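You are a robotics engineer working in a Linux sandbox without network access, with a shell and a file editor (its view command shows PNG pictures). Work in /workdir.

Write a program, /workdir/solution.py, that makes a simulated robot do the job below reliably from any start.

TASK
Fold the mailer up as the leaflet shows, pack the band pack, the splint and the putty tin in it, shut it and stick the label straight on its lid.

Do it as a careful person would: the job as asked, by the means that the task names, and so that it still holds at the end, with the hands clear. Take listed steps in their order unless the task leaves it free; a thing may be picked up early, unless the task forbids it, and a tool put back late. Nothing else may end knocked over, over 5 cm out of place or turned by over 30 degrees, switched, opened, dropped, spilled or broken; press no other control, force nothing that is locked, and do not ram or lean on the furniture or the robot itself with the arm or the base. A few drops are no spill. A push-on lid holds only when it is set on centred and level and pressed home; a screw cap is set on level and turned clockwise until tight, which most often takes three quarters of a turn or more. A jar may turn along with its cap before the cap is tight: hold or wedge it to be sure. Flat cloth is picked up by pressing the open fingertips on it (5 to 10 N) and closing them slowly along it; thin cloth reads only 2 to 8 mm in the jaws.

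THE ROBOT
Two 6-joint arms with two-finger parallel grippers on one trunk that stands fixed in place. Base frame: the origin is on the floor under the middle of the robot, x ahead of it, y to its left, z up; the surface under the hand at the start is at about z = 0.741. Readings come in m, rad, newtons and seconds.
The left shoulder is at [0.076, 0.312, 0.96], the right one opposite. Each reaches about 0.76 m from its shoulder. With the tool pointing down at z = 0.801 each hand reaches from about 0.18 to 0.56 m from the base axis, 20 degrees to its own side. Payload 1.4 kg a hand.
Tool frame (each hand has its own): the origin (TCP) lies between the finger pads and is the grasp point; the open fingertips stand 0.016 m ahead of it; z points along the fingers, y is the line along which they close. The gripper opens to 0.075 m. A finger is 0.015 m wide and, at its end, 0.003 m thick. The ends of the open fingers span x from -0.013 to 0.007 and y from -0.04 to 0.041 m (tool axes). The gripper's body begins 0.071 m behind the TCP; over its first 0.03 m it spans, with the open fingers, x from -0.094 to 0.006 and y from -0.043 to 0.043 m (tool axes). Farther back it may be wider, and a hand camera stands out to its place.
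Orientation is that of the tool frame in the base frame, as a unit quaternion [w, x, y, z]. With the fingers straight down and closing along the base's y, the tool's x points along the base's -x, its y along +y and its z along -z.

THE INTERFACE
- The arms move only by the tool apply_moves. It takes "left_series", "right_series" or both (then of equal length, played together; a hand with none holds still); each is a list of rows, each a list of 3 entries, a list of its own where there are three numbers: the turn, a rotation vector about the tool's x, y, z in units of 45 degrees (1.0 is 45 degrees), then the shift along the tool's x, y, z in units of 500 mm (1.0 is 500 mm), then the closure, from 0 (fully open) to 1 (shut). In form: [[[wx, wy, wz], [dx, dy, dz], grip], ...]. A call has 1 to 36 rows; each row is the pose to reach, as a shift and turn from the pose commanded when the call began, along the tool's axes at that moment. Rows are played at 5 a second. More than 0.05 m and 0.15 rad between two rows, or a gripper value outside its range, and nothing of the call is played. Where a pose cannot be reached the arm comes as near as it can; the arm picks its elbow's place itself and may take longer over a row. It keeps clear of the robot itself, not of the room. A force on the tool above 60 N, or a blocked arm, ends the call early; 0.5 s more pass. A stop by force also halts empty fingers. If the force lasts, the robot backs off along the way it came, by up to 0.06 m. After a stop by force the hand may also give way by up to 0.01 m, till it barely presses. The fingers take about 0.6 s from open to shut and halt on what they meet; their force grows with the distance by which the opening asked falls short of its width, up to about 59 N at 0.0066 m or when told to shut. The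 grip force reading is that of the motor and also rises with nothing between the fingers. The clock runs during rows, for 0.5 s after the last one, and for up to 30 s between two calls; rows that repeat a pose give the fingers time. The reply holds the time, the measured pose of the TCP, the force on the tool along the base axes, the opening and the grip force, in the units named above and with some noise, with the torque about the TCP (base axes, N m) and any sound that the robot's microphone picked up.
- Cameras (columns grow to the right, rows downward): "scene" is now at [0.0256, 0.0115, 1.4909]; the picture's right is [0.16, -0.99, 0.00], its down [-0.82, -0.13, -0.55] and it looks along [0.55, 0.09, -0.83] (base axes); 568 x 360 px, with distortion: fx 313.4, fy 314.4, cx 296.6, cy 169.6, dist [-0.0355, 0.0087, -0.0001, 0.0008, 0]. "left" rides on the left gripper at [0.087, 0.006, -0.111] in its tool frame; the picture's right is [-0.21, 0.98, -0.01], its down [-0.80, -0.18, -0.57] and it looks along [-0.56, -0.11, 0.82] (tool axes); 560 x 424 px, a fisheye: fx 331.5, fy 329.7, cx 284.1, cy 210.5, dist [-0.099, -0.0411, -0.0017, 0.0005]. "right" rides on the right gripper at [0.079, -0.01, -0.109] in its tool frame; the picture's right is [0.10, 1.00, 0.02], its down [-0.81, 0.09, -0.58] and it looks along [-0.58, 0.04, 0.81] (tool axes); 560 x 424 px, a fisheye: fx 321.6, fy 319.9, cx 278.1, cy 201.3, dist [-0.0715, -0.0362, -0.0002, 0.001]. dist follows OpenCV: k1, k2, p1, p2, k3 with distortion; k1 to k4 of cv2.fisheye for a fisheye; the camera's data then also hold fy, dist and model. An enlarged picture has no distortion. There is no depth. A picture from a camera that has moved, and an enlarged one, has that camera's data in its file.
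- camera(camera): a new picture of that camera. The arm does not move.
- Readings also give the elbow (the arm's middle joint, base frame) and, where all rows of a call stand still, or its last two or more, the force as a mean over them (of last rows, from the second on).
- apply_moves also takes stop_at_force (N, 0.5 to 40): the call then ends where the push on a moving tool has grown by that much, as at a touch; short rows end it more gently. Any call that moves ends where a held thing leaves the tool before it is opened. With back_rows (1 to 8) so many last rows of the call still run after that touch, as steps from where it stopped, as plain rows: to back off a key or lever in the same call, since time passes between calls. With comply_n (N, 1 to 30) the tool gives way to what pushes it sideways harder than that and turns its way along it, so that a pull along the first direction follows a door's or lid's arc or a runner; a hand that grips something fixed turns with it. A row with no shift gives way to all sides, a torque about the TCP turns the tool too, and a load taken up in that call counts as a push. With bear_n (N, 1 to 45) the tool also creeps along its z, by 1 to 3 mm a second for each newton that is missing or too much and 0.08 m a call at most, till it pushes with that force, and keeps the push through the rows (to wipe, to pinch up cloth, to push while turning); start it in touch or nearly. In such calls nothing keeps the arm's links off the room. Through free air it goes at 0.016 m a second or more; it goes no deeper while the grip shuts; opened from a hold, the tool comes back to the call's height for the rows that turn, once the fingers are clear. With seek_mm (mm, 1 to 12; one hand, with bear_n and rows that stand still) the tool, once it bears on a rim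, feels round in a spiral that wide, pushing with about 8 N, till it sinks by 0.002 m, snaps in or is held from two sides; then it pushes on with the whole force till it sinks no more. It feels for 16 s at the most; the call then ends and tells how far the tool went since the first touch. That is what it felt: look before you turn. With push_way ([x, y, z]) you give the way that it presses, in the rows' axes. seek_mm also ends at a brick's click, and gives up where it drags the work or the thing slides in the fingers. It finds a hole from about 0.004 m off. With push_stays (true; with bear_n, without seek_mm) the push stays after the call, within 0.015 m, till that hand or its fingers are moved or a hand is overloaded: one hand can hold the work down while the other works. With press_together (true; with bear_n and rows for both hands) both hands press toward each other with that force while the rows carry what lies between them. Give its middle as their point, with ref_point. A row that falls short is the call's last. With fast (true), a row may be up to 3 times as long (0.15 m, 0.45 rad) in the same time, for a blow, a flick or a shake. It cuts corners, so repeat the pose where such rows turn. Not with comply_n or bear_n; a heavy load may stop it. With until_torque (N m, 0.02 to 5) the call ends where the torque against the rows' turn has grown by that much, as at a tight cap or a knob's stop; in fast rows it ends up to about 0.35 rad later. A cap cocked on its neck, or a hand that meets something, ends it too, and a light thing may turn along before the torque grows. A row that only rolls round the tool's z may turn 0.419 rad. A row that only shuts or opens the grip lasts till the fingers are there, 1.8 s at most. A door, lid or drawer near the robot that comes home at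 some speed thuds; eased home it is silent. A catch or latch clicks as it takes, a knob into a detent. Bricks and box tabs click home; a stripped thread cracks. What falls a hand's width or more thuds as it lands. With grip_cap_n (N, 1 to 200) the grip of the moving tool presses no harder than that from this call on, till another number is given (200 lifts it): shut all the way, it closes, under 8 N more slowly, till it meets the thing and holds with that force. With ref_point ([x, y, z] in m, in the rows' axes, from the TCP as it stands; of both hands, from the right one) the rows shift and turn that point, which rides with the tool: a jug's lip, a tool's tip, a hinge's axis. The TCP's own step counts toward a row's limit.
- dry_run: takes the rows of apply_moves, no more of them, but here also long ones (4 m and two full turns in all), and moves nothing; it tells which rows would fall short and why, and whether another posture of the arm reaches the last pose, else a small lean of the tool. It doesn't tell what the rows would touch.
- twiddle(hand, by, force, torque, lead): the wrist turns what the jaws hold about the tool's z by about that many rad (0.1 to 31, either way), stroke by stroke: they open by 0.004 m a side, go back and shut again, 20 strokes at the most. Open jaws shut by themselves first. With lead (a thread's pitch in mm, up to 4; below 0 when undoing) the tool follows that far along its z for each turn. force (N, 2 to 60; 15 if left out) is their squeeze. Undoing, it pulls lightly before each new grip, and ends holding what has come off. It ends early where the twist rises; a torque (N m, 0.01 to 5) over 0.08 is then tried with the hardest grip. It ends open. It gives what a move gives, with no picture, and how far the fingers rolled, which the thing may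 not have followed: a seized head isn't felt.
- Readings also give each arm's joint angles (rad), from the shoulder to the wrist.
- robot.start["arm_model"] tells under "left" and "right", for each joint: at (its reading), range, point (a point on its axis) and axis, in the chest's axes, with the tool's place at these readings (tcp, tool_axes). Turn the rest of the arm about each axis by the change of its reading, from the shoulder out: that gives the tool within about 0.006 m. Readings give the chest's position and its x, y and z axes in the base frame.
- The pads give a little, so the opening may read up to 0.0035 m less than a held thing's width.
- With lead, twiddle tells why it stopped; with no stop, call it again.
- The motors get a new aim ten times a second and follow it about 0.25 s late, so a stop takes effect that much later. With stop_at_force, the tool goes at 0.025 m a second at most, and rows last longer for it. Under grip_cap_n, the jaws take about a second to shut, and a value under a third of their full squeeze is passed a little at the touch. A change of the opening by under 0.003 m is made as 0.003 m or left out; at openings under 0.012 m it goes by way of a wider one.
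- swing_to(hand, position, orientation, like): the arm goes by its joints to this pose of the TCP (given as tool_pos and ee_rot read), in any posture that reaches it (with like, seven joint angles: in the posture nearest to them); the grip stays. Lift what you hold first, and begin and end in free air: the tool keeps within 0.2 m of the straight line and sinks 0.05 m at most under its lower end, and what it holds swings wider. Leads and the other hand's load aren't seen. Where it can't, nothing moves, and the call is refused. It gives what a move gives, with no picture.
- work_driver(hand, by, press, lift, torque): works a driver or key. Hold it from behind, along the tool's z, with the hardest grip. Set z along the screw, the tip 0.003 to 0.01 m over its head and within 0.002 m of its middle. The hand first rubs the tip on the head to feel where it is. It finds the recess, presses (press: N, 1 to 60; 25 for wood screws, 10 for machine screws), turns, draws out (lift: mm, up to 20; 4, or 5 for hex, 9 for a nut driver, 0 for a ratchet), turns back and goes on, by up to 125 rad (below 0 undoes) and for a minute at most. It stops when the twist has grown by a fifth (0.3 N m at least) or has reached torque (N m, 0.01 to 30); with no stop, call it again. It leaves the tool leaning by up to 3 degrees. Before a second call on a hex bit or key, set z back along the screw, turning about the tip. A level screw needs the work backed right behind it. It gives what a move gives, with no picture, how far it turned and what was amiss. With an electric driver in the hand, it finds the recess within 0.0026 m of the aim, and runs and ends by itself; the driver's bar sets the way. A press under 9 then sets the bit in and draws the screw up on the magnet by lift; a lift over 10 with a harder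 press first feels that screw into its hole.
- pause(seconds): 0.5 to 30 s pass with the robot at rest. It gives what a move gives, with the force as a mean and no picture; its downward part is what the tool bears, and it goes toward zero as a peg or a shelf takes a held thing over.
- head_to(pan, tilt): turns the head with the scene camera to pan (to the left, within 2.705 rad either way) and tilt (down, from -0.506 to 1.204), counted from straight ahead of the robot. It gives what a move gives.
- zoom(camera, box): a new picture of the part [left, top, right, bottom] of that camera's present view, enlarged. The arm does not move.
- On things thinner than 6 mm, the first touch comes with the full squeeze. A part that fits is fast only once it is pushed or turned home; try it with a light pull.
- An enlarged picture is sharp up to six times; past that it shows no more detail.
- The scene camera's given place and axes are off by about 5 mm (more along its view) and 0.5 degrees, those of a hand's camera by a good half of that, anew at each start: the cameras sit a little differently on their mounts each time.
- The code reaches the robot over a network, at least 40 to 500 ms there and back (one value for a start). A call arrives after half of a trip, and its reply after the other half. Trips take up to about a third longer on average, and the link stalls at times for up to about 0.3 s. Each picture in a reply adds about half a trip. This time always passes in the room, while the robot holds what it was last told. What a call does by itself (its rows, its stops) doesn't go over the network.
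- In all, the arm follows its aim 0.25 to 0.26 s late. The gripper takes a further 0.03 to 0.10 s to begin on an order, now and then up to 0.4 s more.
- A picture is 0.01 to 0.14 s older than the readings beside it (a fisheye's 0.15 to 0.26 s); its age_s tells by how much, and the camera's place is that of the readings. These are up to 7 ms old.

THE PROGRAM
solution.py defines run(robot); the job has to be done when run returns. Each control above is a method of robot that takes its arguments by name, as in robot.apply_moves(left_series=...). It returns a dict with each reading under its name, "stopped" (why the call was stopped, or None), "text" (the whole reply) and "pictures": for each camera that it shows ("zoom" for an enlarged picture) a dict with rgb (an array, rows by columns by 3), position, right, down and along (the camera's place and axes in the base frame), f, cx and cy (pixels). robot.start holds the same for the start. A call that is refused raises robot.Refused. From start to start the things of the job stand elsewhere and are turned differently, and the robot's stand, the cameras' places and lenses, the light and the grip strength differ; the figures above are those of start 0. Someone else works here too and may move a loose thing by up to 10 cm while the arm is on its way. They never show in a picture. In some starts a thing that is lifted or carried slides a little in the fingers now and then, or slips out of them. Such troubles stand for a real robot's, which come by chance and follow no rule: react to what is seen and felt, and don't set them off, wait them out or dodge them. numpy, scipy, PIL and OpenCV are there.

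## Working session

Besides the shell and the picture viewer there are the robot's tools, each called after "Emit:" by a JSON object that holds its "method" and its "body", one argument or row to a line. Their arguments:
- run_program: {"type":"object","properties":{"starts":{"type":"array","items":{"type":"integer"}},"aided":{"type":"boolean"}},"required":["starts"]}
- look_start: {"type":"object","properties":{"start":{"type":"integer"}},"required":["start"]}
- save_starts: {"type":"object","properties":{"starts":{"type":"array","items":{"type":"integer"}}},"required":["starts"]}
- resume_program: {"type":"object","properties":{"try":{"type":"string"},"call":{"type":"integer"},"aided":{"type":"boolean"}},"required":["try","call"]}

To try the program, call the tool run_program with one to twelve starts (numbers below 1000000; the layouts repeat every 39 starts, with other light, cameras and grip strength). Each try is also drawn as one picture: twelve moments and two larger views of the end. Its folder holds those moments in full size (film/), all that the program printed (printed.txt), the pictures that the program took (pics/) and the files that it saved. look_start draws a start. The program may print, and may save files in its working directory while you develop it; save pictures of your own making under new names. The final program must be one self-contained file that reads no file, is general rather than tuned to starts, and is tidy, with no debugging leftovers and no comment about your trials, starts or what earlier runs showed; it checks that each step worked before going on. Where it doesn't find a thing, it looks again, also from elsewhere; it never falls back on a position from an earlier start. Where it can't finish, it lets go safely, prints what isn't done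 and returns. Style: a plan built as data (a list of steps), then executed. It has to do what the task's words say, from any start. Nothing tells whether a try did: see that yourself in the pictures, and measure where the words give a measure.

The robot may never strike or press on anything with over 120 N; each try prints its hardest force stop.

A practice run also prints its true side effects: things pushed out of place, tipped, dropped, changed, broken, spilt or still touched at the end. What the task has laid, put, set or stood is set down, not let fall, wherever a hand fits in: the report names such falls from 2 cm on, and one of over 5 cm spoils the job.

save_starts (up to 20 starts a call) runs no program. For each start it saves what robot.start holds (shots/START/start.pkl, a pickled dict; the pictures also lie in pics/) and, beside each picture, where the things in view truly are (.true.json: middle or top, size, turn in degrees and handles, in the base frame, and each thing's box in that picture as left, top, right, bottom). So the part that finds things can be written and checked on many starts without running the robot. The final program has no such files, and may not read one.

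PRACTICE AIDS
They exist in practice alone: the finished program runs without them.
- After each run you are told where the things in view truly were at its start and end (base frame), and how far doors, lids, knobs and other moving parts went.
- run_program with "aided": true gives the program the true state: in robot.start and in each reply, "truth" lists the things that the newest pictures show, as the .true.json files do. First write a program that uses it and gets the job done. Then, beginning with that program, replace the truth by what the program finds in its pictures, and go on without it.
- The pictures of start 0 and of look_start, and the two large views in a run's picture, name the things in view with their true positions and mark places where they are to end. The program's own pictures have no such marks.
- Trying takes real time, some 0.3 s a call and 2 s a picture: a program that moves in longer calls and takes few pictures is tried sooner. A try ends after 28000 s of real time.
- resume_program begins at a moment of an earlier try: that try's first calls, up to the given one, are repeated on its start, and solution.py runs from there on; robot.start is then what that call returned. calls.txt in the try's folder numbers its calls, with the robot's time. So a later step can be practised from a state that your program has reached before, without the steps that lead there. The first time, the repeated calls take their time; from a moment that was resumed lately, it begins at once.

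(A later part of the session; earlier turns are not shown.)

Emit:
{"method": "resume_program", "body": {
  "try": "105_start12",
  "call": 242,
  "aided": true
}}

```text
start 12: the program ran to its end; ended at 769 s after 36 calls; force stops 0; side effects: none; picture: runs/106_start12/film.png
truly, at the start (base frame, m): mailer middle [0.45, 0.119, 0.736], turned -84.0 degrees; band pack middle [0.473, -0.23, 0.743], turned -16.0 degrees; mailer inside top [0.454, 0.119, 0.737], turned -84.0 degrees; splint middle [0.573, 0.466, 0.744], turned 74.0 degrees; putty tin middle [0.482, 0.424, 0.743], turned 27.0 degrees; label middle [0.66, -0.149, 0.809], turned -109.0 degrees; mailer right front ear middle [0.372, -0.017, 0.736], turned to -0.0 degrees (shut 90.0, open 0.0); mailer right wall top middle [0.468, -0.05, 0.736], turned to 0.0 degrees (shut 90.0, open 0.0); mailer right inner wall middle [0.472, -0.084, 0.736], turned to 0.0 degrees (shut 90.0, open 0.0); mailer right outer wall middle [0.464, -0.015, 0.736], turned to 0.0 degrees (shut 90.0, open 0.0); mailer front wall middle [0.358, 0.109, 0.736], turned to 0.0 degrees (shut 90.0, open 0.0); mailer right back ear middle [0.555, 0.002, 0.736], turned to 0.0 degrees (shut 90.0, open 0.0); mailer back wall middle [0.543, 0.129, 0.736], turned to -0.0 degrees (shut 90.0, open 0.0); mailer left front ear middle [0.346, 0.236, 0.736], turned to -0.0 degrees (shut 90.0, open 0.0); mailer left inner wall middle [0.429, 0.322, 0.736], turned to 0.0 degrees (shut 90.0, open 0.0); mailer right lid wing middle [0.647, 0.024, 0.736], turned to 0.0 degrees (shut 90.0, open 0.0)
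truly, at the end (base frame, m): mailer middle [0.394, 0.044, 0.736], turned -93.0 degrees; band pack middle [0.403, 0.094, 0.746], turned -3.0 degrees; mailer inside top [0.398, 0.043, 0.737], turned -93.0 degrees; splint middle [0.573, 0.466, 0.744], turned 74.0 degrees; putty tin middle [0.403, 0.054, 0.757], turned 22.0 degrees; label middle [0.66, -0.149, 0.809], turned -109.0 degrees; mailer left lid wing middle [0.456, 0.155, 0.86], turned to 16.6 degrees (shut 90.0, open 0.0); mailer left wall top middle [0.399, 0.144, 0.799], turned to 80.9 degrees (shut 90.0, open 0.0); mailer left outer wall middle [0.399, 0.147, 0.767], turned to 89.6 degrees (shut 90.0, open 0.0); mailer left inner wall middle [0.399, 0.14, 0.769], turned to 98.4 degrees (shut 90.0, open 0.0); mailer left back ear middle [0.433, 0.142, 0.766], turned to 89.5 degrees (shut 90.0, open 0.0); mailer right lid wing middle [0.452, -0.075, 0.86], turned to 0.2 degrees (shut 90.0, open 0.0)
truly, parts that move: mailer right front ear turns from 90 (shut) to 0 (open) degrees: -0 at the start, -0 to -0 on the way, -0 at the end; mailer right wall top turns from 90 (shut) to 0 (open) degrees: 0 at the start, 0 to 78.9 on the way, 78.9 at the end; mailer right inner wall turns from 90 (shut) to 0 (open) degrees: 0 at the start, 0 to 100.3 on the way, 100.3 at the end; mailer right outer wall turns from 90 (shut) to 0 (open) degrees: 0 at the start, 0 to 89.7 on the way, 89.7 at the end; mailer front wall turns from 90 (shut) to 0 (open) degrees: 0 at the start, 0 to 89.3 on the way, 89.3 at the end; mailer right back ear turns from 90 (shut) to 0 (open) degrees: 0 at the start, 0 to 0 on the way, 0 at the end; mailer back wall turns from 90 (shut) to 0 (open) degrees: -0 at the start, -0 to 89.3 on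 the way, 89.3 at the end; mailer left front ear turns from 90 (shut) to 0 (open) degrees: -0 at the start, -0 to -0 on the way, -0 at the end
```

```bash
cd /workdir && N=40 W=200 sh l.sh 3 0.6 3
```

```text
   plan z+1+5-8 x-2-7-5; z+1+5-8 x-2-7-5; z-2+5-7 x-1-8-5; z-2+5-7 x-1-8-5; z-2+5-7 x-1-8-5;
[714s]   1/1 lag[0 -1 -2]: r tip[268 95 9] F[0 -0 2] o75  M[393, 43, 736] -93 t0 | B=89 F=89 Lbe=90 Lfe~90 Li~98 Lo~90 Lt~81 Lw~17 Rbe~90 Rfe~90 Ri=100 Ro=90 Rt=79
[720s]   1/1 lag[-0 0 -2]: r tip[268 94 104] F[0 -1 -2] o48  M[393, 43, 736] -93 t0 | B=89 F=89 Lbe~90 Lfe~90 Li~98 Lo~90 Lt~81 Lw=17 Rbe~90 Rfe~90 Ri=100 Ro=90 Rt=79
[726s]   1/1 lag[-2 -3 -3]: r tip[-48 8 43] F[1 -0 -0] o48  M[393, 43, 736] -93 t0 | B=89 F=89 Lbe=90 Lfe~90 Li=98 Lo=90 Lt=81 Lw=17 Rbe~90 Rfe~90 Ri=100 Ro~90 Rt=79
[730s]   1/1 lag[-2 -0 -3]: r tip[-50 4 17] F[-1 1 1] o48  M[393, 43, 736] -93 t0 | B=89 F=89 Lbe=90 Lfe~90 Li=98 Lo=90 Lt=81 Lw=17 Rbe~90 Rfe~90 Ri=100 Ro=90 Rt~79
LOOK band pack [739s] M[393, 43, 736] -93 t0 | B~89 F~89 Lbe=90 Lfe~90 Li=98 Lo=90 Lt=81 Lw=17 Rbe~90 Rfe~90 Ri~100 Ro~90 Rt~79
   items band[-50 5 12] 90 t0 spli[-432 158 10] 167 t0 putt[-385 69 9] 120 t0
Trouble no hand can take the splint there
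LOOK splint [739s] M[393, 43, 736] -93 t0 | B~89 F~89 Lbe=90 Lfe~90 Li=98 Lo=90 Lt=81 Lw=17 Rbe~90 Rfe~90 Ri~100 Ro~90 Rt~79
   items band[-50 5 12] 90 t0 spli[-432 158 10] 167 t0 putt[-385 69 9] 120 t0
   plan z+0+5-8 x+0-8-5; z+0+5-8 x+0-8-5; z+0+5-8 x+0-8-5; z+0+5-8 x+0-8-5; z+0+5-8 x+0-8-5;
[744s]   1/1 lag[5 2 0]: l tip[-390 67 7] F[0 -2 1] o75  M[393, 43, 736] -93 t0 | B=89 F=89 Lbe=90 Lfe~90 Li=98 Lo=90 Lt=81 Lw=17 Rbe~90 Rfe~90 Ri~100 Ro~90 Rt~79
[751s]   1/1 lag[4 3 0]: l tip[-389 66 102] F[-1 1 -2] o51  M[393, 43, 736] -93 t0 | B=89 F=89 Lbe=90 Lfe~90 Li=98 Lo=90 Lt=81 Lw=17 Rbe~90 Rfe~90 Ri~100 Ro~90 Rt~79
[757s]   1/1 lag[8 3 4]: l tip[-34 -3 30] F[1 1 0] o51  M[393, 43, 736] -93 t0 | B=89 F=89 Lbe=90 Lfe~90 Li=98 Lo=90 Lt=81 Lw=17 Rbe~90 Rfe~90 Ri=100 Ro~90 Rt=79
[761s]   1/1 lag[0 -5 -12]: l tip[-20 8 26] F[-1 -2 4] o51  M[393, 43, 736] -93 t0 | B=89 F=89 Lbe=90 Lfe~90 Li=98 Lo=90 Lt=81 Lw~17 Rbe~90 Rfe~90 Ri=100 Ro=90 Rt=79
LOOK putty tin [769s] M[394, 44, 736] -93 t0 | B~89 F~89 Lbe=90 Lfe~90 Li=98 Lo=90 Lt=81 Lw=17 Rbe~90 Rfe~90 Ri~100 Ro~90 Rt~79
   items band[-50 6 12] 90 t0 spli[-431 157 10] 167 t0 putt[-10 8 23] 115 t31
```

View /workdir/tmp/m.jpg

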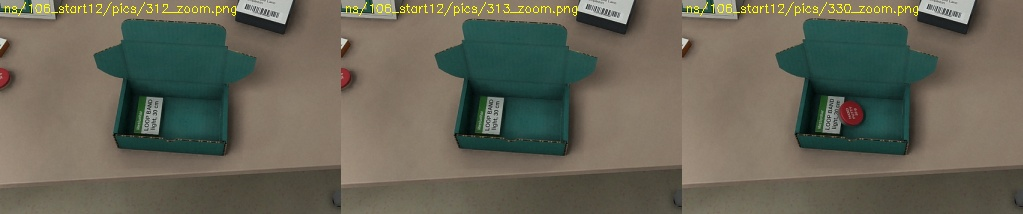

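```bash
cd /workdir && cat tools/fake.py && python3 - <<'E'
import json
d=json.load(open('shots/5/'+[f for f in __import__('os').listdir('shots/5') if f.endswith('json')][0])) if [f for f in __import__('os').listdir('shots/5') if f.endswith('json')] else None
import glob
print(glob.glob('shots/5/**',recursive=True))
d=json.load(open(glob.glob('shots/5/pics/*scene.true.json')[0]))
for t in d['things']:
    if not t['name'].startswith('mailer '): print(t)
E
```

```text
"""kinematic stand-in for the robot: catches code errors and planning failures offline"""
import sys,pickle,os,time,numpy as np
os.chdir('/workdir/tmp');sys.path.insert(0,'/workdir')
import solution as S
class Fake:
    class Refused(Exception): pass
    def __init__(s,st):
        s.start=pickle.load(open(f'../shots/{st}/start.pkl','rb'));import json
        T={}
        for c in ['scene','right','left']:
            for t in json.load(open(f'../shots/{st}/pics/000_{c}.true.json'))['things']: T[t['name']]=t
        T['mailer'].update(eval(os.environ.get('M','dict(centre=[.41,.04,.736],yaw=-90)')));s.start['truth']=[t for t in T.values() if 'now' not in t];s.T={h:S.read_pose(s.start,h) for h in S.HANDS};s.t=0;s.g={h:0 for h in S.HANDS}
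    def reply(s):
        r=dict(s.start);r.update(text='',stopped=None,time_s=s.t,truth=[])
        for h in S.HANDS: r[h+'_tool_pos']=s.T[h][:3,3].tolist();r[h+'_ee_rot']=S.quaternion(s.T[h]);r[h+'_opening']=0.075*(1-s.g[h])
        return r
    def apply_moves(s,**k):
        for h in S.HANDS:
            if h+'_series' in k:
                A=s.T[h];rows=k[h+'_series'];assert len(rows)<=36
                for w,d,g in rows:
                    B=A@S.pose(S.rot(np.array(w)*45*S.DEG),np.array(d)*0.5);a,b=S.gap(s.T[h],B);assert a<=0.05 and b<=0.15,(a,b);s.T[h]=B;s.g[h]=g
        s.t+=len(rows)*0.2+0.5;return s.reply()
    def pause(s,seconds): s.t+=seconds;return s.reply()
    def zoom(s,**k): return s.reply()
    def camera(s,**k): return s.reply()
S.FAKE=True
S.Bench.short_of=lambda b,s:np.zeros(3)
_lg=S.Bench.let_go
def lg(b,h):
    if h in b.holds: b.rig.move({h:[b.holds[h][0]]},0.2)
    _lg(b,h)
S.Bench.let_go=lg
t=time.time()
try: S.run(Fake(int(sys.argv[1])))
finally: print(open('log.txt').read()[-int(os.environ.get('N',3000)):],'cpu',time.time()-t)
['shots/5/', 'shots/5/start.pkl', 'shots/5/pics', 'shots/5/pics/000_scene.png', 'shots/5/pics/000_left.json', 'shots/5/pics/000_left.png', 'shots/5/pics/000_scene.json', 'shots/5/pics/000_scene.true.json', 'shots/5/pics/000_right.true.json', 'shots/5/pics/000_right.png', 'shots/5/pics/000_left.true.json', 'shots/5/pics/000_right.json']
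{'name': 'mailer', 'centre': [0.335, 0.062, 0.746], 'size': [0.206, 0.123, 0.003], 'yaw': -84.0, 'tilt': 0, 'foot_top_z': [0.745, 0.748], 'box': [224, 188, 291, 233]}
{'name': 'band pack', 'centre': [0.52, 0.307, 0.754], 'size': [0.081, 0.048, 0.018], 'yaw': 88.0, 'tilt': 0, 'foot_top_z': [0.745, 0.763], 'box': [174, 158, 195, 173]}
{'name': 'splint', 'centre': [0.279, 0.351, 0.754], 'size': [0.073, 0.044, 0.018], 'yaw': -38.0, 'tilt': 0, 'foot_top_z': [0.745, 0.763], 'box': [147, 218, 177, 247]}
{'name': 'putty tin', 'centre': [0.341, -0.392, 0.754], 'size': [0.05, 0.05, 0.018], 'yaw': -83.0, 'tilt': 0, 'foot_top_z': [0.745, 0.763], 'box': [385, 189, 402, 204]}
{'name': 'label', 'centre': [0.514, -0.235, 0.82], 'size': [0.11, 0.092, 0.0], 'yaw': -58.0, 'tilt': 0, 'foot_top_z': [0.819, 0.821], 'box': [336, 130, 361, 159]}
```

```bash
cd /workdir && python3 - <<'E'
import re
s=open('src/pack.py').read()
s=s.replace('''def gripping(name, places, opening, high=0, **more):''','''def gripping(name, places, opening, high=0, skews=(0,), **more):''')
s=s.replace('''    headings = np.arange(0, 360, 15 if name == TIN else 180)
''','''    headings = np.arange(0, 360, 15) if name == TIN else np.add.outer((0, 180), skews).ravel()
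''')
s=s.replace('''    return Stop(pose(None, high * MM * EZ) @ poses, ((tilts - 25) / 60) ** 2, closure''','''    costs = ((tilts - 25) / 60) ** 2 + (name != TIN) * np.repeat(wrap(headings, 180) / 8, len(GRIP_TILTS))[np.arange(len(poses)) % (len(headings) * len(GRIP_TILTS))] ** 2
    return Stop(pose(None, high * MM * EZ) @ poses, costs, closure''')
s=s.replace("def carrying(bench, name, places, spare):","def carrying(bench, name, places, spare, skews=(0,)):")
s=s.replace("gripping(name, here, wide, 60), gripping(name, here, wide), gripping(name, here, width, 95)","gripping(name, here, wide, 60, skews), gripping(name, here, wide, 0, skews), gripping(name, here, width, 95, skews)")
open('src/pack.py','w').write(s)
E
sh b.sh e50
cat > tools/layouts.py <<'E'
import sys,pickle,os,json,numpy as np
os.chdir('/workdir/tmp');sys.path.insert(0,'/workdir')
import solution as S
from solution import *
def truth(st):
    T={}
    for c in ['scene','right','left']:
        for t in json.load(open(f'/workdir/shots/{st}/pics/000_{c}.true.json'))['things']: T[t['name']]=t
    return T
class R: pass
def bench(st,M=None):
    r=R();r.start=pickle.load(open(f'/workdir/shots/{st}/start.pkl','rb'));b=Bench(Rig(r));S.TRUTH.clear();S.TRUTH.update(truth(st));S.TRUE_ANGLES.clear();sync(b)
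    for h,a in b.arms.items(): a.read=a.told=a.sent=PARKED[h]
    if M: b.mailer=level(M[0],M[1],b.mailer[2,3],M[2]*DEG)
    return b
def setang(b,s):
    LONG={v:k for k,v in SHORT.items()}
    for w in s.split(): b.angles[LONG[w.split('=')[0]]]=float(w.split('=')[1])
WHY[0]=0
E
cat > tmp/t1.py <<'E'
import sys;sys.path.insert(0,'/workdir/tools')
from layouts import *
for st in range(39):
    b=bench(st,(.41,.04,-90));setang(b,TRAY);out=[]
    for n,it in b.items.items():
        res='NONE'
        for tag,sk,cut in (('ok',(0,),9),('sk8',(0,-8,8),9),('take',(0,),3),('take16',(-16,-8,8,16),3),('take24',(-24,24),3)):
            for h in HANDS:
                try: b.plan(h,*(carrying(b,n,p,7,sk)[:cut] for p in seats(b,n)));res=tag;break
                except Trouble: pass
            if res!='NONE':break
        p=it.place[:3,3];h='left' if p[1]>0 else 'right';d=p-ARM_BASE[h]
        if res!='ok': out.append(f"{n[:4]} {res} {p[:2]*100} r{np.hypot(*d[:2])*100:.0f} off{wrap(yaw_of(it.place)-math.atan2(d[1],d[0]),math.pi)/DEG:.0f}")
    if out or len(b.items)<3: print(st,len(b.items),out)
E
time python3 tmp/t1.py
```

```text
0 3 ['band take16 [59 29] r53 off87', 'spli sk8 [51 37] r45 off35']
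1 3 ['band take [32 -31] r26 off-80', 'spli take [42 25] r36 off-63']
2 3 ['band take [51 -39] r46 off-48', 'spli NONE [68 16] r63 off65']
3 3 ['spli take [48 -42] r44 off82']
4 3 ['band take [46 -19] r41 off47']
5 3 ['band take [52 31] r46 off87']
6 3 ['band sk8 [52 39] r47 off33', 'spli take [45 -30] r39 off81']
7 3 ['band take [33 -31] r27 off88', 'spli take [50 36] r44 off78']
8 3 ['band take [49 26] r43 off88', 'spli sk8 [40 -26] r34 off38']
10 3 ['band take [35 -36] r30 off62', 'spli take [54 19] r49 off-55']
11 3 ['band take [54 24] r48 off90', 'spli take [33 23] r28 off-69']
12 3 ['spli take [57 47] r54 off56']
14 3 ['band take [44 -24] r38 off56']
15 3 ['band sk8 [31 -44] r29 off-16']
16 3 ['band sk8 [49 20] r44 off46', 'spli take [32 -38] r27 off66']
17 3 ['band take [51 -39] r46 off73', 'spli sk8 [33 25] r28 off50']
18 3 ['band take [34 45] r32 off75', 'spli take [23 -18] r21 off61']
19 3 ['band take [33 36] r28 off52', 'spli take [23 -33] r17 off70']
21 3 ['spli take [38 37] r33 off81']
22 3 ['band take [50 -25] r44 off56', 'spli take16 [61 39] r56 off-75']
23 3 ['band take [32 -21] r27 off71', 'spli take [44 47] r42 off64']
24 3 ['spli take [56 34] r50 off-73']
25 3 ['spli sk8 [64 29] r58 off-40']
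26 3 ['band take16 [62 21] r57 off-84']
27 3 ['spli take [31 38] r26 off88']
30 3 ['band take [47 37] r42 off-85', 'spli take [51 -37] r46 off-50']
32 3 ['band take [43 -17] r39 off57', 'spli take [35 39] r30 off-65']
34 3 ['band sk8 [63 27] r57 off43']
35 3 ['band take24 [65 24] r60 off-77']
36 3 ['band take [29 49] r30 off41', 'spli sk8 [45 41] r40 off-61']
37 3 ['spli take [39 -32] r33 off-81']
38 3 ['band take [50 33] r44 off60', 'spli take [40 41] r36 off61']
real	0m5.821s
user	0m10.684s
sys	0m0.240s
```

```bash
cd /workdir && python3 - <<'E'
s=open('src/motion.py').read()
s=s.replace('''    grasps: np.ndarray = None  # for each pose, the tool's turn on what it holds
''','''    grasps: np.ndarray = None  # for each pose, the tool's turn on what it holds
    swing: float = 42  # how far the tool may turn on the way to it
''')
s=s.replace("np.where(cosine > math.cos(42 * DEG), 8 * (1 - cosine) + total, np.inf)","np.where(cosine > math.cos(stop.swing * DEG), 8 * (1 - cosine) * (42 / stop.swing) ** 2 + total, np.inf)")
s=s.replace("last_grasps) \n","last_grasps)\n")
open('src/motion.py','w').write(s)
s=open('src/pack.py').read()
s=s.replace("gripping(name, places, width, 90)","gripping(name, places, width, 90, swing=170)")
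open('src/pack.py','w').write(s)
E
sh b.sh e50; python3 tmp/t1.py
```

```text
0 3 ['band take16 [59 29] r53 off87']
2 3 ['spli NONE [68 16] r63 off65']
16 3 ['band sk8 [49 20] r44 off46']
22 3 ['spli sk8 [61 39] r56 off-75']
26 3 ['band take16 [62 21] r57 off-84']
35 3 ['band take24 [65 24] r60 off-77']
```

```bash
cd /workdir && cat tools/top2.py && python3 tools/top2.py 13 27 31 18 7 2 && ls -t tmp/*.jpg tmp/*.png | head -3
```

```text
import sys,pickle,json; sys.path[:0]=['src','tools']
from core import *
ims=[];r_=0.0034
for st in map(int,sys.argv[1:]):
    s=pickle.load(open(f'shots/{st}/start.pkl','rb'));v=View(s['pictures']['scene'])
    z=json.load(open(f'shots/{st}/pics/000_scene.true.json'))['things'][0]['foot_top_z'][0]
    Y,X=np.meshgrid(np.arange(0.6,-0.6,-r_),np.arange(0.98,0.15,-r_))
    im=sample(v.rgb,v.project(np.stack([X,Y,0*X+z],-1)))[...,::-1].copy()
    for x in (0.3,0.45,0.6,0.75):
        r=int(round((.98-x)/r_));im[r,::5]=255
    r=int(round(.6/r_));im[::5,r]=255
    cv2.putText(im,str(st),(5,22),0,0.7,(0,0,255),2)
    ims.append(im)
while len(ims)%5: ims.append(ims[0]*0)
cv2.imwrite('tmp/m.jpg',np.vstack([np.hstack(ims[i:i+5]) for i in range(0,len(ims),5)]))
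tmp/m.jpg
tmp/c12.jpg
tmp/c0.jpg
```

```bash
cd /workdir && sed -i 's/len(ims)%5/len(ims)%3/; s/ims\[i:i+5\]) for i in range(0,len(ims),5)/ims[i:i+3]) for i in range(0,len(ims),3)/' tools/top2.py && python3 tools/top2.py 13 27 31 18 7 2
```

```text
(no output)
```

View /workdir/tmp/m.jpg

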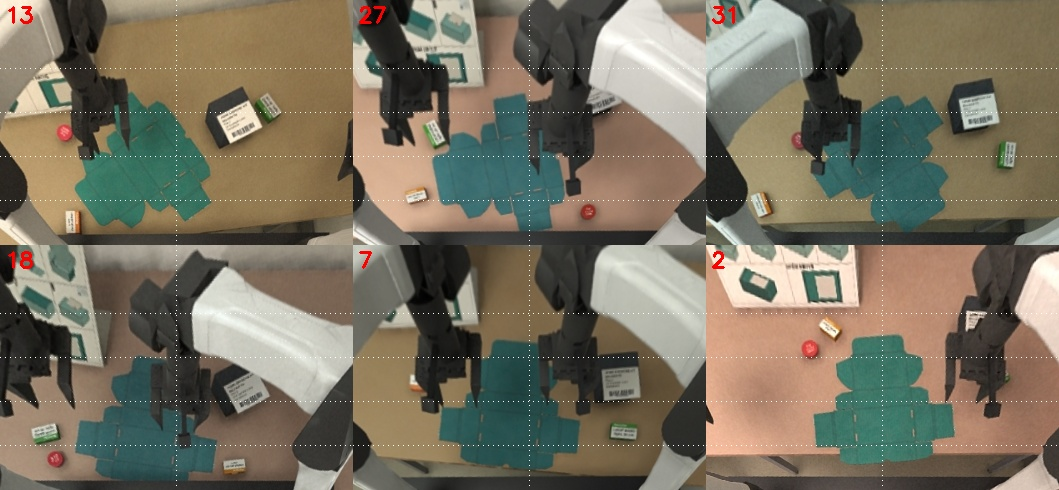

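```bash
cd /workdir && cat > src/pack.py <<'E'


# ---------------------------------------------------------------- packing

TIN = "putty tin"
GRIP_TILTS = np.arange(-24, 57, 8)


@dataclass
class Item:
    place: np.ndarray  # under its middle, x along its long side
    size: np.ndarray


def turned(place, *degrees):
    return place @ pose(rot(np.outer(degrees, EZ) * DEG))


def gripping(name, places, opening, high=0, **more):
    """A stop with the fingers across a thing's width, for some places (mailer's frame); the first is liked best."""
    turns = rot(np.outer((0, 180), EZ) * DEG)[:, None] @ rot(np.outer(GRIP_TILTS, -EY) * DEG) @ axes(-EZ, -EX)
    poses = (places[:, None] @ touch((0, 0, 3), EZ, turns=turns.reshape(-1, 3, 3)).poses).reshape(-1, 4, 4)
    tilts = np.resize(GRIP_TILTS, len(poses))
    costs = ((tilts - 20) / 60) ** 2 + 0.4 * (np.arange(len(poses)) >= 2 * len(GRIP_TILTS))
    return Stop(pose(None, high * MM * EZ) @ poses, costs, closure=closure_for(opening), without=(name,),
                grasps=1e3 * tilts, **more)


def carrying(bench, name, places, spare):
    """Stops that take a thing up, set it down at one of the places and let go by so many mm."""
    item = bench.items[name]
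    here = turned(inverse(bench.mailer) @ item.place, *(range(0, 180, 15) if name == TIN else (0, -8, 8)))
    width = item.size[1] / MM
    wide, loose = min(75, width + 28), min(75, width + spare)
    return [gripping(name, here, wide, 60), gripping(name, here, wide), gripping(name, here, width, 95),
            gripping(name, places, width, 90, swing=170), gripping(name, places, width, 24),
            gripping(name, places, width, speed=0.03), gripping(name, places, loose),
            gripping(name, places, loose, 24, speed=0.04), gripping(name, places, loose, 85)]


def hooking(bench, name, hand):
    """Stops that draw the nearer end of a far thing toward the shoulder, which turns it lengthwise to the arm."""
    item = bench.items[name]
    here, toward = inverse(bench.mailer) @ item.place, unit(apply(inverse(item.place), ARM_BASE[hand]) * (1, 1, 0))
    start = np.sign(toward) * (item.size * (0.3, -0.5, 0) - 0.024 * EY) - 0.006 * toward
    way = unit(toward + np.sign(toward) * EY)
    return [touch(apply(here, start + way * pull * MM) / MM + high * EZ, EZ, near(2, -EZ, 70), without=(name,), speed=0.05)
            for pull, high in ((0, 45), (0, 5), (45, 5), (85, 5), (75, 45))]


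def seats(bench, name):
    """Where a thing may lie in the box: the cartons at its ends, clear of the wings, and the tin between them.

    A carton goes in with its outer edge raised, which keeps the thick part of the finger off the side wall.
    """
    edges = {}
    for other, item in bench.items.items():
        if other not in (name, TIN) and is_packed(bench, other):
            x = (inverse(bench.mailer) @ item.place)[0, 3]
            edges[np.sign(x)] = x - np.sign(x) * item.size[1] / 2
    if name == TIN:
        return [turned(level((edges.get(-1, -0.03) + edges.get(1, 0.03)) / 2, 0, CARD, 0), 0, -15, 15)]
    width = bench.items[name].size[1]
    return [about((s * (0.078 - width), 0, CARD), -s * 14 * DEG * EY) @ turned(level(s * (0.078 - width / 2), 0.005, CARD, 0), 90)
            for s in (1, -1) if s not in edges]


def is_packed(bench, name):
    x, y, _ = (inverse(bench.mailer) @ bench.items[name].place)[:3, 3]
    return abs(x) < 0.09 and abs(y) < 0.055


def nearer_hands(place):
    return HANDS if place[1, 3] > 0 else HANDS[::-1]


def plan_carrying(bench, name, choices, spare=7):
    for hand in nearer_hands(bench.items[name].place):
        with contextlib.suppress(Trouble):
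            return bench.plan(hand, *(carrying(bench, name, places, spare) for places in choices))
    return None


def carry(bench, name, stroke):
    hand, rig = stroke.hand, bench.rig
    bench.play(bench.begin(stroke)[:1])
    bench.home_in(hand, stroke.poses[1], 1.5 * MM)
    rig.grip(hand, 1, grip_cap_n=10)
    held = Stroke(hand, [replace(stop, closure=1) for stop in stroke.stops], stroke.poses)
    bench.play(held[2:3])
    del bench.things[name]
    bench.play(bench.begin(held[3:5]))
    bench.home_in(hand, stroke.poses[4])
    drift = pose(None, apply(bench.arms[hand].aim, TIP) - apply(stroke.poses[4], TIP))
    stroke.poses[5:] = drift @ stroke.poses[5:]
    bench.play(held[5:6])
    rig.grip(hand, stroke.stops[6].closure, grip_cap_n=200)
    bench.play(stroke[7:])


def hook(bench, name):
    hand = nearer_hands(bench.items[name].place)[0]
    bench.play(bench.begin(bench.plan(hand, hooking(bench, name, hand))))


def pack(bench, attempt, name):
    stroke = plan_carrying(bench, name, seats(bench, name))
    if stroke:
        carry(bench, name, stroke)
    else:
        hook(bench, name)
E
cat > exp/e51.py <<'E'
def items(b):
    log('   items',' '.join(f"{n[:4]}{apply(inverse(true_mailer()),TRUTH[n]['centre'])*1e3} {TRUTH[n]['yaw']-TRUTH['mailer']['yaw']:.0f} t{TRUTH[n]['tilt']}" for n in b.items))
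_tstr=tstr
@guarded
def run(robot):
    global tstr
    b=stored_bench(robot,TRAY+'Lw=17');WHY[0]=0
    tstr=lambda r:' '.join(w for w in _tstr(r).split() if w[:2] not in ('Lb','Lf','Li','Lo','Lt','Rb','Rf','Ri','Ro','Rt')) if r.get('pictures') else ''
    hook(b,'splint');look(b);take_truth(robot.camera(camera='scene'));sync(b);items(b)
    for n in ('band pack','splint','putty tin'):
        pack(b,0,n)
        if FAKE: b.items[n].place=b.mailer@seats(b,n)[0][0]
        look(b,n);items(b)
    bend_wings(b,0);look(b,'wings')
    for k in range(2): fold_tuck(b,0);look(b,'tuck')
    for h in HANDS: fold_wing(b,0,h);look(b,'wing')
    shut_lid(b,0);look(b,'lid')
    stick_label(b,0);look(b,'label');log(TRUTH['label'])
E
sh f.sh e51 | cut -c1-150
cat > tmp/t1.py <<'E'
import sys;sys.path.insert(0,'/workdir/tools')
from layouts import *
print({(n,truth(st)[n]['tilt']) for st in range(40) for n in ('band pack','splint','putty tin')})
for st in (0,2,16,22,26,35):
    b=bench(st)
    for n,it in b.items.items():
        if it.place[0,3]>.55:
            try: b.plan('left',hooking(b,n,'left'));print(st,n,'hook ok')
            except Trouble as e: print(st,n,e)
E
python3 tmp/t1.py
```

```text
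   plan z+0+4-8 x-9-2-1; z+0+2-9 x-9-2+0; z+0+2-9 x-9-2+0;
   plan z+1+5-8 x-2-7-5; z+1+5-8 x-2-7-5; z-2+5-7 x-1-8-5; z-2+5-7 x-1-8-5; z-2+5-7 x-1-8-5;
   plan z-5+1-8 x+7-2-5; z-5+1-8 x+7-2-5; z-2+5-7 x-1-8-5; z-2+5-7 x-1-8-5; z-2+5-7 x-1-8-5;
   plan z+0+0-9 x-8-4+0; z+0+0-9 x-8-4+0; z+0+0-9 x-8-4+0;
   plan z+7+2-6 x-6-2-7; z+7+2-6 x-6-2-7; z+4+5-6 x-4-5-7; z+1+7-6 x-1-6-7; z+1+7-6 x-1-6-7; z+4+6-6 x-3-5-7; z+4+6-6 x-3-5-7;
   plan z-7+0-6 x+6+0-7; z-7+0-6 x+6+0-7; z-5+4-6 x+4-4-7; z-1+7-6 x+1-6-7; z-1+7-6 x+1-6-7; z-4+6-6 x+3-5-7; z-4+6-6 x+3-5-7;
   plan z+7+0-6 x-6+0-7; z+7+0-6 x-6+0-7; z+7+3-5 x-6+4-6; z+7+5-2 x-6+6-3; z+7+5-3 x-6+6-3; z+7+4-4 x-6+5-5; z+7+4-4 x-6+5-5;
   plan z+3+2-8 x-8+0-3; z+3+2-8 x-8+0-3; z+4+0-8 x-8+0-4; z+4+0-8 x-8+0-4; z+4+0-8 x-8+0-4; z+4+0-8 x-8+0-4; z+4+0-8 x-8+0-4;
   plan z+8+0-4 x+4+0+8; z+8+0-4 x+4+0+8; z+8+0-4 x+4+0+8; z+8+0-4 x+4+0+8; z+8+0-4 x+4+0+8; z+8+0-4 x+4+0+8; z+8+0-4 x+4+0+8;
   plan z-7+0-5 x-5+0+7; z-7+0-5 x-5+0+7; z-7-2-5 x-6+1+7; z-7-2-5 x-6+1+7; z-7-2-5 x-6+1+7; z-7-2-5 x-6+1+7; z-7+0-5 x-5+0+7;
   plan z+7-1-6 x-6-1-7; z+5-2-7 x-8-1-5; z+1+1-9 x-9+0-1; z+0+3-8 x-9+0+0; z+0+5-7 x-9+0+0; z+0+3-8 x-9+0+0; z+0+2-9 x-9+0+0;
   plan z+1+9-1 x+9-1+0; z+1+9-1 x+9-1+0; z+0+8-3 x+9+0+0; z+0+8-3 x+9+0+0; z-2+8-4 x+8+1-3; z-2+8-4 x+9+1-3; z-2+7-5 x+9+2-1; z-2+7-5 x+9+2-1;
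   plan z-3+2-8 x+6-6-4; z-3+2-8 x+6-6-4; z-3+2-8 x+6-6-4; z-3+2-8 x+6-6-4; z-3+2-8 x+6-6-4; z-3+2-8 x+6-6-4; z-3+2-8 x+6-6-4; z-3+2-8 x+6-6-4; z-3+2-
 cpu 4.9351487159729
{('splint', 0), ('putty tin', 0), ('band pack', 0)}
0 band pack hook ok
2 splint hook ok
2 putty tin hook ok
22 splint hook ok
26 band pack hook ok
35 band pack hook ok
35 putty tin hook ok
```

Emit:
{"method": "resume_program", "body": {
  "try": "106_start12",
  "call": 242,
  "aided": true
}}

```text
start 12: the program ran to its end; ended at 1086 s after 143 calls; force stops 0; side effects: none; picture: runs/107_start12/film.png
truly, at the start (base frame, m): mailer middle [0.45, 0.119, 0.736], turned -84.0 degrees; band pack middle [0.473, -0.23, 0.743], turned -16.0 degrees; mailer inside top [0.454, 0.119, 0.737], turned -84.0 degrees; splint middle [0.573, 0.466, 0.744], turned 74.0 degrees; putty tin middle [0.482, 0.424, 0.743], turned 27.0 degrees; label middle [0.66, -0.149, 0.809], turned -109.0 degrees; mailer right front ear middle [0.372, -0.017, 0.736], turned to -0.0 degrees (shut 90.0, open 0.0); mailer right wall top middle [0.468, -0.05, 0.736], turned to 0.0 degrees (shut 90.0, open 0.0); mailer right inner wall middle [0.472, -0.084, 0.736], turned to 0.0 degrees (shut 90.0, open 0.0); mailer right outer wall middle [0.464, -0.015, 0.736], turned to 0.0 degrees (shut 90.0, open 0.0); mailer front wall middle [0.358, 0.109, 0.736], turned to 0.0 degrees (shut 90.0, open 0.0); mailer right back ear middle [0.555, 0.002, 0.736], turned to 0.0 degrees (shut 90.0, open 0.0); mailer back wall middle [0.543, 0.129, 0.736], turned to -0.0 degrees (shut 90.0, open 0.0); mailer left front ear middle [0.346, 0.236, 0.736], turned to -0.0 degrees (shut 90.0, open 0.0); mailer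 left inner wall middle [0.429, 0.322, 0.736], turned to 0.0 degrees (shut 90.0, open 0.0); mailer right lid wing middle [0.647, 0.024, 0.736], turned to 0.0 degrees (shut 90.0, open 0.0)
truly, at the end (base frame, m): mailer middle [0.404, 0.047, 0.736], turned -90.0 degrees; band pack middle [0.412, 0.101, 0.746], turned -1.0 degrees; mailer inside top [0.408, 0.047, 0.737], turned -90.0 degrees; putty tin middle [0.482, 0.424, 0.743], turned 27.0 degrees; label middle [0.406, 0.028, 0.798], turned -93.0 degrees; mailer left wall top middle [0.404, 0.148, 0.799], turned to 80.6 degrees (shut 90.0, open 0.0); mailer left outer wall middle [0.404, 0.151, 0.767], turned to 89.6 degrees (shut 90.0, open 0.0); mailer left inner wall middle [0.404, 0.144, 0.769], turned to 98.6 degrees (shut 90.0, open 0.0); mailer left lid wing middle [0.404, 0.135, 0.773], turned to 101.6 degrees (shut 90.0, open 0.0)
truly, parts that move: mailer right front ear turns from 90 (shut) to 0 (open) degrees: -0 at the start, -0 to -0 on the way, -0 at the end; mailer right wall top turns from 90 (shut) to 0 (open) degrees: 0 at the start, 0 to 78.9 on the way, 78.7 at the end; mailer right inner wall turns from 90 (shut) to 0 (open) degrees: 0 at the start, 0 to 100.5 on the way, 100.5 at the end; mailer right outer wall turns from 90 (shut) to 0 (open) degrees: 0 at the start, 0 to 89.7 on the way, 89.7 at the end; mailer front wall turns from 90 (shut) to 0 (open) degrees: 0 at the start, 0 to 89.5 on the way, 89.2 at the end; mailer right back ear turns from 90 (shut) to 0 (open) degrees: 0 at the start, 0 to 0 on the way, 0 at the end; mailer back wall turns from 90 (shut) to 0 (open) degrees: -0 at the start, -0 to 91.2 on the way, 91.2 at the end; mailer left front ear turns from 90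 (shut) to 0 (open) degrees: -0 at the start, -0 to -0 on the way, -0 at the end
```

```bash
cd /workdir && sh l.sh 4 0.55 11 | grep -vE "plan z" | cut -c1-170
```

```text
[717s]   4/4 lag[5 1 0]: l tip[-404 126 45] F[1 -3 -2] o0  
LOOK  [721s] M[393, 43, 736] -93 t0 | B~89 F~89 Lw=17
   items band[268 94 9] 77 t0 spli[-444 121 10] 137 t0 putt[-385 69 9] 120 t0
[726s]   1/1 lag[-0 0 -2]: r tip[269 94 9] F[0 0 2] o75  
[733s]   1/1 lag[-1 -1 -3]: r tip[269 95 105] F[-0 0 -2] o48  
[739s]   1/1 lag[-3 -2 -1]: r tip[-48 7 41] F[2 -1 1] o48  
[744s]   1/1 lag[-1 -1 -2]: r tip[-52 4 16] F[-0 0 1] o48  
LOOK band pack [752s] M[393, 43, 736] -93 t0 | B~89 F~89 Lw=17
   items band[-51 6 12] 90 t0 spli[-444 121 10] 137 t0 putt[-385 69 9] 120 t0
[757s]   1/1 lag[4 1 -2]: l tip[-448 120 9] F[-1 1 1] o68  
[766s]   1/1 lag[5 2 -1]: l tip[-449 119 103] F[-0 2 -2] o40  
[773s]   1/1 lag[5 3 3]: l tip[51 2 36] F[1 4 -2] o40  
[777s]   1/1 lag[6 2 4]: l tip[55 4 14] F[-1 -1 1] o40  
LOOK splint [786s] M[393, 43, 736] -93 t0 | B~89 F~89 Lw=17
   items band[-52 6 12] 90 t0 spli[55 6 13] 90 t0 putt[-385 69 9] 120 t0
[794s]   4/4 lag[5 -1 -1]: l tip[-367 17 46] F[-0 -1 -0] o0  
LOOK putty tin [796s] M[393, 43, 736] -93 t0 | B~89 F~89 Lw=17
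   items band[-52 6 12] 90 t0 spli[55 6 13] 90 t0 putt[-385 69 9] 120 t0
   MOVED [813s] [4 0 0] 0.0 ['bend_wings', 'work_flaps', 'play', 'move', 'play']
[822s]   3/3 lag[2 -1 0][0 -1 -4]: l tip[-106 48 126] F[-1 -2 -1] o40 r tip[103 49 130] F[0 1 -1] o40  
LOOK wings [832s] M[396, 44, 736] -94 t0 | B~89 F~89 Lw=57 Rw=56
[854s]   3/3 lag[2 1 0]: l tip[-22 51 198] F[-1 0 -3] o40  
LOOK tuck [862s] M[394, 43, 736] -95 t0 | B~89 F~89 Lw=57 Rw=56 tuck=42
   MOVED [873s] [11 0 0] 0.0 ['fold_tuck', 'work_flaps', 'play', 'move', 'play']
   >> [873s] stopped in row 9 (left hand): the held thing left the tool; the commanded pose is now the measured one 
[885s]   3/3 lag[3 4 3]: l tip[-23 50 168] F[-1 -2 0] o49  
LOOK tuck [893s] M[405, 43, 736] -95 t0 | B~89 F~89 Lw=57 Rw=56 tuck~95
[903s] clamped z[-2 0 -9]: r tip[-0 -66 33] F[-4 3 18] o3  
[922s]   3/3 lag[-3 1 -1]: l tip[-78 52 127] F[1 -1 0] o48  
LOOK wing [938s] M[403, 43, 736] -95 t0 | B~89 F~89 Lw=102 Rw=56 tuck~95
[947s] clamped z[3 0 -8]: l tip[-4 -66 33] F[-0 -2 18] o2  
[965s]   3/3 lag[1 -1 -3]: r tip[73 52 130] F[-0 -2 -1] o49  
LOOK wing [980s] M[405, 45, 736] -93 t0 | B~89 F~89 Lw=102 Rw~95 tuck=91
   MOVED [992s] [0 3 0] 4.0 ['run', 'shut_lid', 'play', 'move', 'play']
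[992s]   11/11 lag[2 6 5]: l tip[-27 -63 54] F[-2 -4 8] o61  
LOOK lid [1002s] M[405, 48, 736] -89 t0 | B~89 F~89 Lw=102 Rw~95 lid~90 tuck~91
[1010s]   1/1 lag[-0 0 -0]: r tip[229 205 75] F[0 -1 2] o30  
[1023s] held z[5 3 -7]: l tip[-77 -22 64] F[0 1 5] o0  
[1034s]   1/1 lag[-2 1 2]: r tip[57 -12 148] F[-1 2 0] o0  
[1041s]   4/4 lag[-2 0 2]: r tip[57 -32 74] F[-0 -1 -3] o0  
[1045s]   1/1 lag[-2 1 2]: r tip[57 -29 80] F[0 -1 -1] o14  
[1047s]   1/1 lag[-2 1 0]: r tip[77 -49 94] F[-2 1 -2] o14  
[1076s]   44/44 lag[2 2 -1]: r tip[-20 -27 85] F[-4 4 -0] o0  
LOOK label [1086s] M[404, 47, 736] -90 t0 | B~89 F~89 Lw=102 Rw~95 lid~90 tuck~91
{'name': 'label', 'centre': [0.406, 0.028, 0.798], 'size': [0.11, 0.092, 0.0], 'yaw': -93.0, 'tilt': 2, 'foot_top_z': [0.796, 0.8]}
```

View /workdir/tmp/m.jpg

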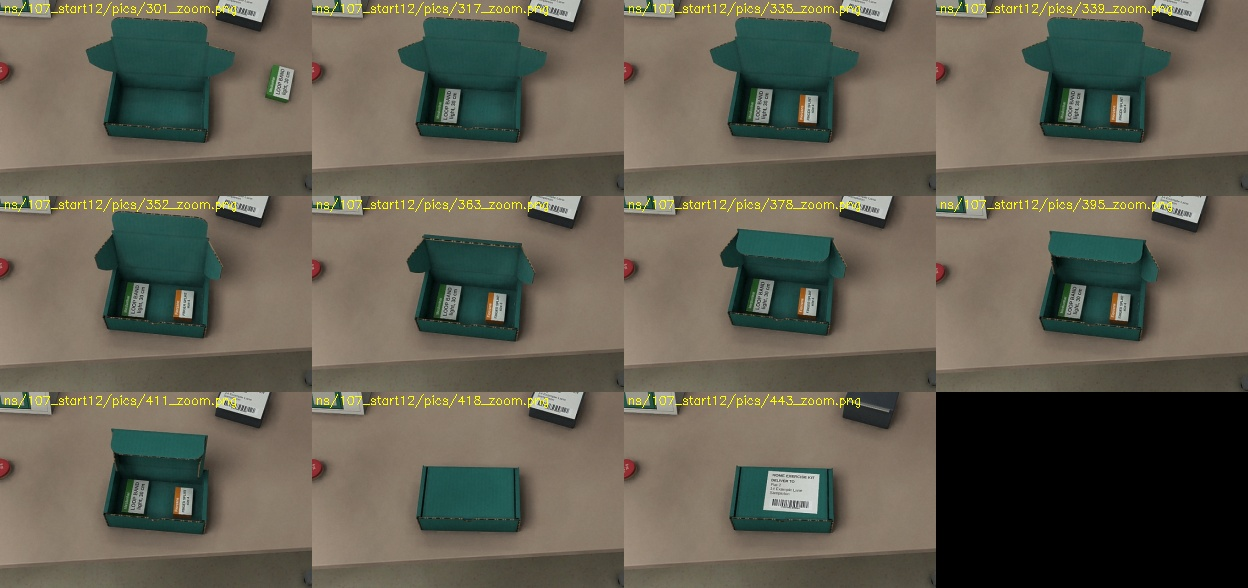

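```bash
cd /workdir && cat > tmp/t1.py <<'E'
import sys;sys.path.insert(0,'/workdir/tools')
from layouts import *
b=bench(12,(.393,.043,-93));setang(b,TRAY+'Lw=17');WHY[0]=1;S.log=print
for n,x in (('band pack',-52),('splint',55)):
    b.items[n].place=b.mailer@level(x*MM,.006,CARD,math.pi/2);b.things[n]=box_points(b.items[n].place,b.items[n].size)
print(b.items[TIN].size*1e3)
try: b.plan('left',carrying(b,TIN,seats(b,TIN)[0],7))
except Trouble as e: print(e)
E
python3 tmp/t1.py
```

```text
[52 52 18]
why: reach 40 of 66
  why z [7 2 -5] x [-5 -1 -7] table/trunk 22 other 148 {'front': -1, 'tuck': 5}
  why z [-1 0 -9] x [-9 2 1] table/trunk 80 other 143 {'front': 3, 'lid': -2, 'tuck': -2, 'right wing': -2}
  why z [-2 1 -9] x [-8 2 2] table/trunk 67 other 139 {'front': -3, 'right back ear': 4, 'right outer': 0, 'right top': -3, 'right inner': -3, 'right wing': 1}
the left hand has no room at stop 4 of its stroke
```

```bash
cd /workdir && python3 - <<'E'
s=open('src/pack.py').read()
s=s.replace('TIN = "putty tin"\n','ITEMS = ("band pack", "splint", "putty tin")\nTIN = ITEMS[2]\n')
s=s.replace("touch((0, 0, 3), EZ,","touch((0, 0, 4), EZ,")
s=s.replace('''closure=closure_for(opening), without=(name,),
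                grasps=1e3 * tilts, **more)''','''closure=closure_for(opening), grasps=1e3 * tilts,
                **{"without": (name,), **more})''')
s=s.replace('''            gripping(name, places, width, speed=0.03), gripping(name, places, loose),
''','''            gripping(name, places, width, speed=0.03, without=ITEMS), gripping(name, places, loose, without=ITEMS),
''')
s=s.replace("0, CARD, 0), 0, -15, 15)]","0.008, CARD, 0), 90, 75, 105)]")
s=s.replace('''    start = np.sign(toward) * (item.size * (0.3, -0.5, 0) - 0.024 * EY) - 0.006 * toward
    way = unit(toward + np.sign(toward) * EY)
''','''    way = toward if name == TIN else unit(toward + np.sign(toward) * EY)
    start = -0.05 * way if name == TIN else np.sign(toward) * (item.size * (0.3, -0.5, 0) - 0.024 * EY) - 0.006 * toward
''')
open('src/pack.py','w').write(s)
E
sh b.sh e51; python3 tmp/t1.py; cat tools/cal4.py | head -120; ls tools; cat exp/stored.py | cut -c1-400 | head -3
```

```text
[52 52 18]
   plan z-2+4-8 x+4-7-5; z-2+4-8 x+4-7-5; z+0+5-8 x+0-8-5; z+0+5-8 x+0-8-5; z+0+5-8 x+0-8-5;
import sys,pickle; sys.path[:0]=['src','tools']
from core import *
exec(open('src/motion.py').read())
from scipy.optimize import least_squares
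np.set_printoptions(precision=2,suppress=True,linewidth=190)
D=pickle.load(open('tmp/cal.pkl','rb'));out={}
for (st,h),L in D.items():
    arm=Arm(h,pickle.load(open(f'shots/{st}/start.pkl','rb')))
    mounts=[inverse(read_pose(l[0],h))@l[2].pose for l in L]
    arm.mount=pose(Rotation.from_matrix([m[:3,:3] for m in mounts]).mean().as_matrix(),np.mean([m[:3,3] for m in mounts],0))
    qs=[solve_arm(h,l[2].pose@inverse(arm.mount))[0] for l in L];gs=[gravity_torques(h,q) for q in qs]
    def res(x):
        e=Arm.USUAL+x*Arm.SPREAD;o=[]
        for q,g,l in zip(qs,gs,L):
            T=arm.true_at(q,g,e);Tt=l[4]@inverse(arm.camera_mount(e))
            o.append(np.r_[(T[:3,3]-Tt[:3,3])/0.0008,rotvec(T[:3,:3]@Tt[:3,:3].T)/0.004])
        return np.r_[np.ravel(o),x]
    r=least_squares(res,np.zeros(21),loss='soft_l1',f_scale=2);print(st,h,np.sqrt((r.fun[:96]**2).mean()),r.x)
    out[f'{st} {h}']=(np.round(Arm.USUAL+r.x*Arm.SPREAD,5).tolist(),np.round(arm.mount,5).tolist())
open('exp/stored.py','w').write('STORED='+repr(out)+'\n')
cal1.py
cal2.py
cal3.py
cal4.py
diag.py
dry.py
dryan.py
dryan2.py
dryan3.py
dryan4.py
fake.py
feas.py
geo.py
kin0.py
lag.py
lay.py
layouts.py
mont.py
peeks.py
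rect0.py
sil.py
top.py
top2.py
v1.py
STORED={'25 left': ([-0.07683, 0.02005, -0.08732, 0.00384, -0.00568, 0.0025, -0.01729, 0.00612, 0.00302, 0.00044, 0.00027, 0.00077, 0.0004, 0.00219, 0.00196, -0.00133, 0.00158, -0.001, 0.00244, 0.00089, -0.00042], [[-0.11269, -0.82956, -0.54694, 0.08338], [0.99331, -0.08008, -0.0832, 0.0118], [0.02522, -0.55265, 0.83303, -0.1047], [0.0, 0.0, 0.0, 1.0]]), '25 right': ([-0.02154, -0.02509, -0.01291,
```

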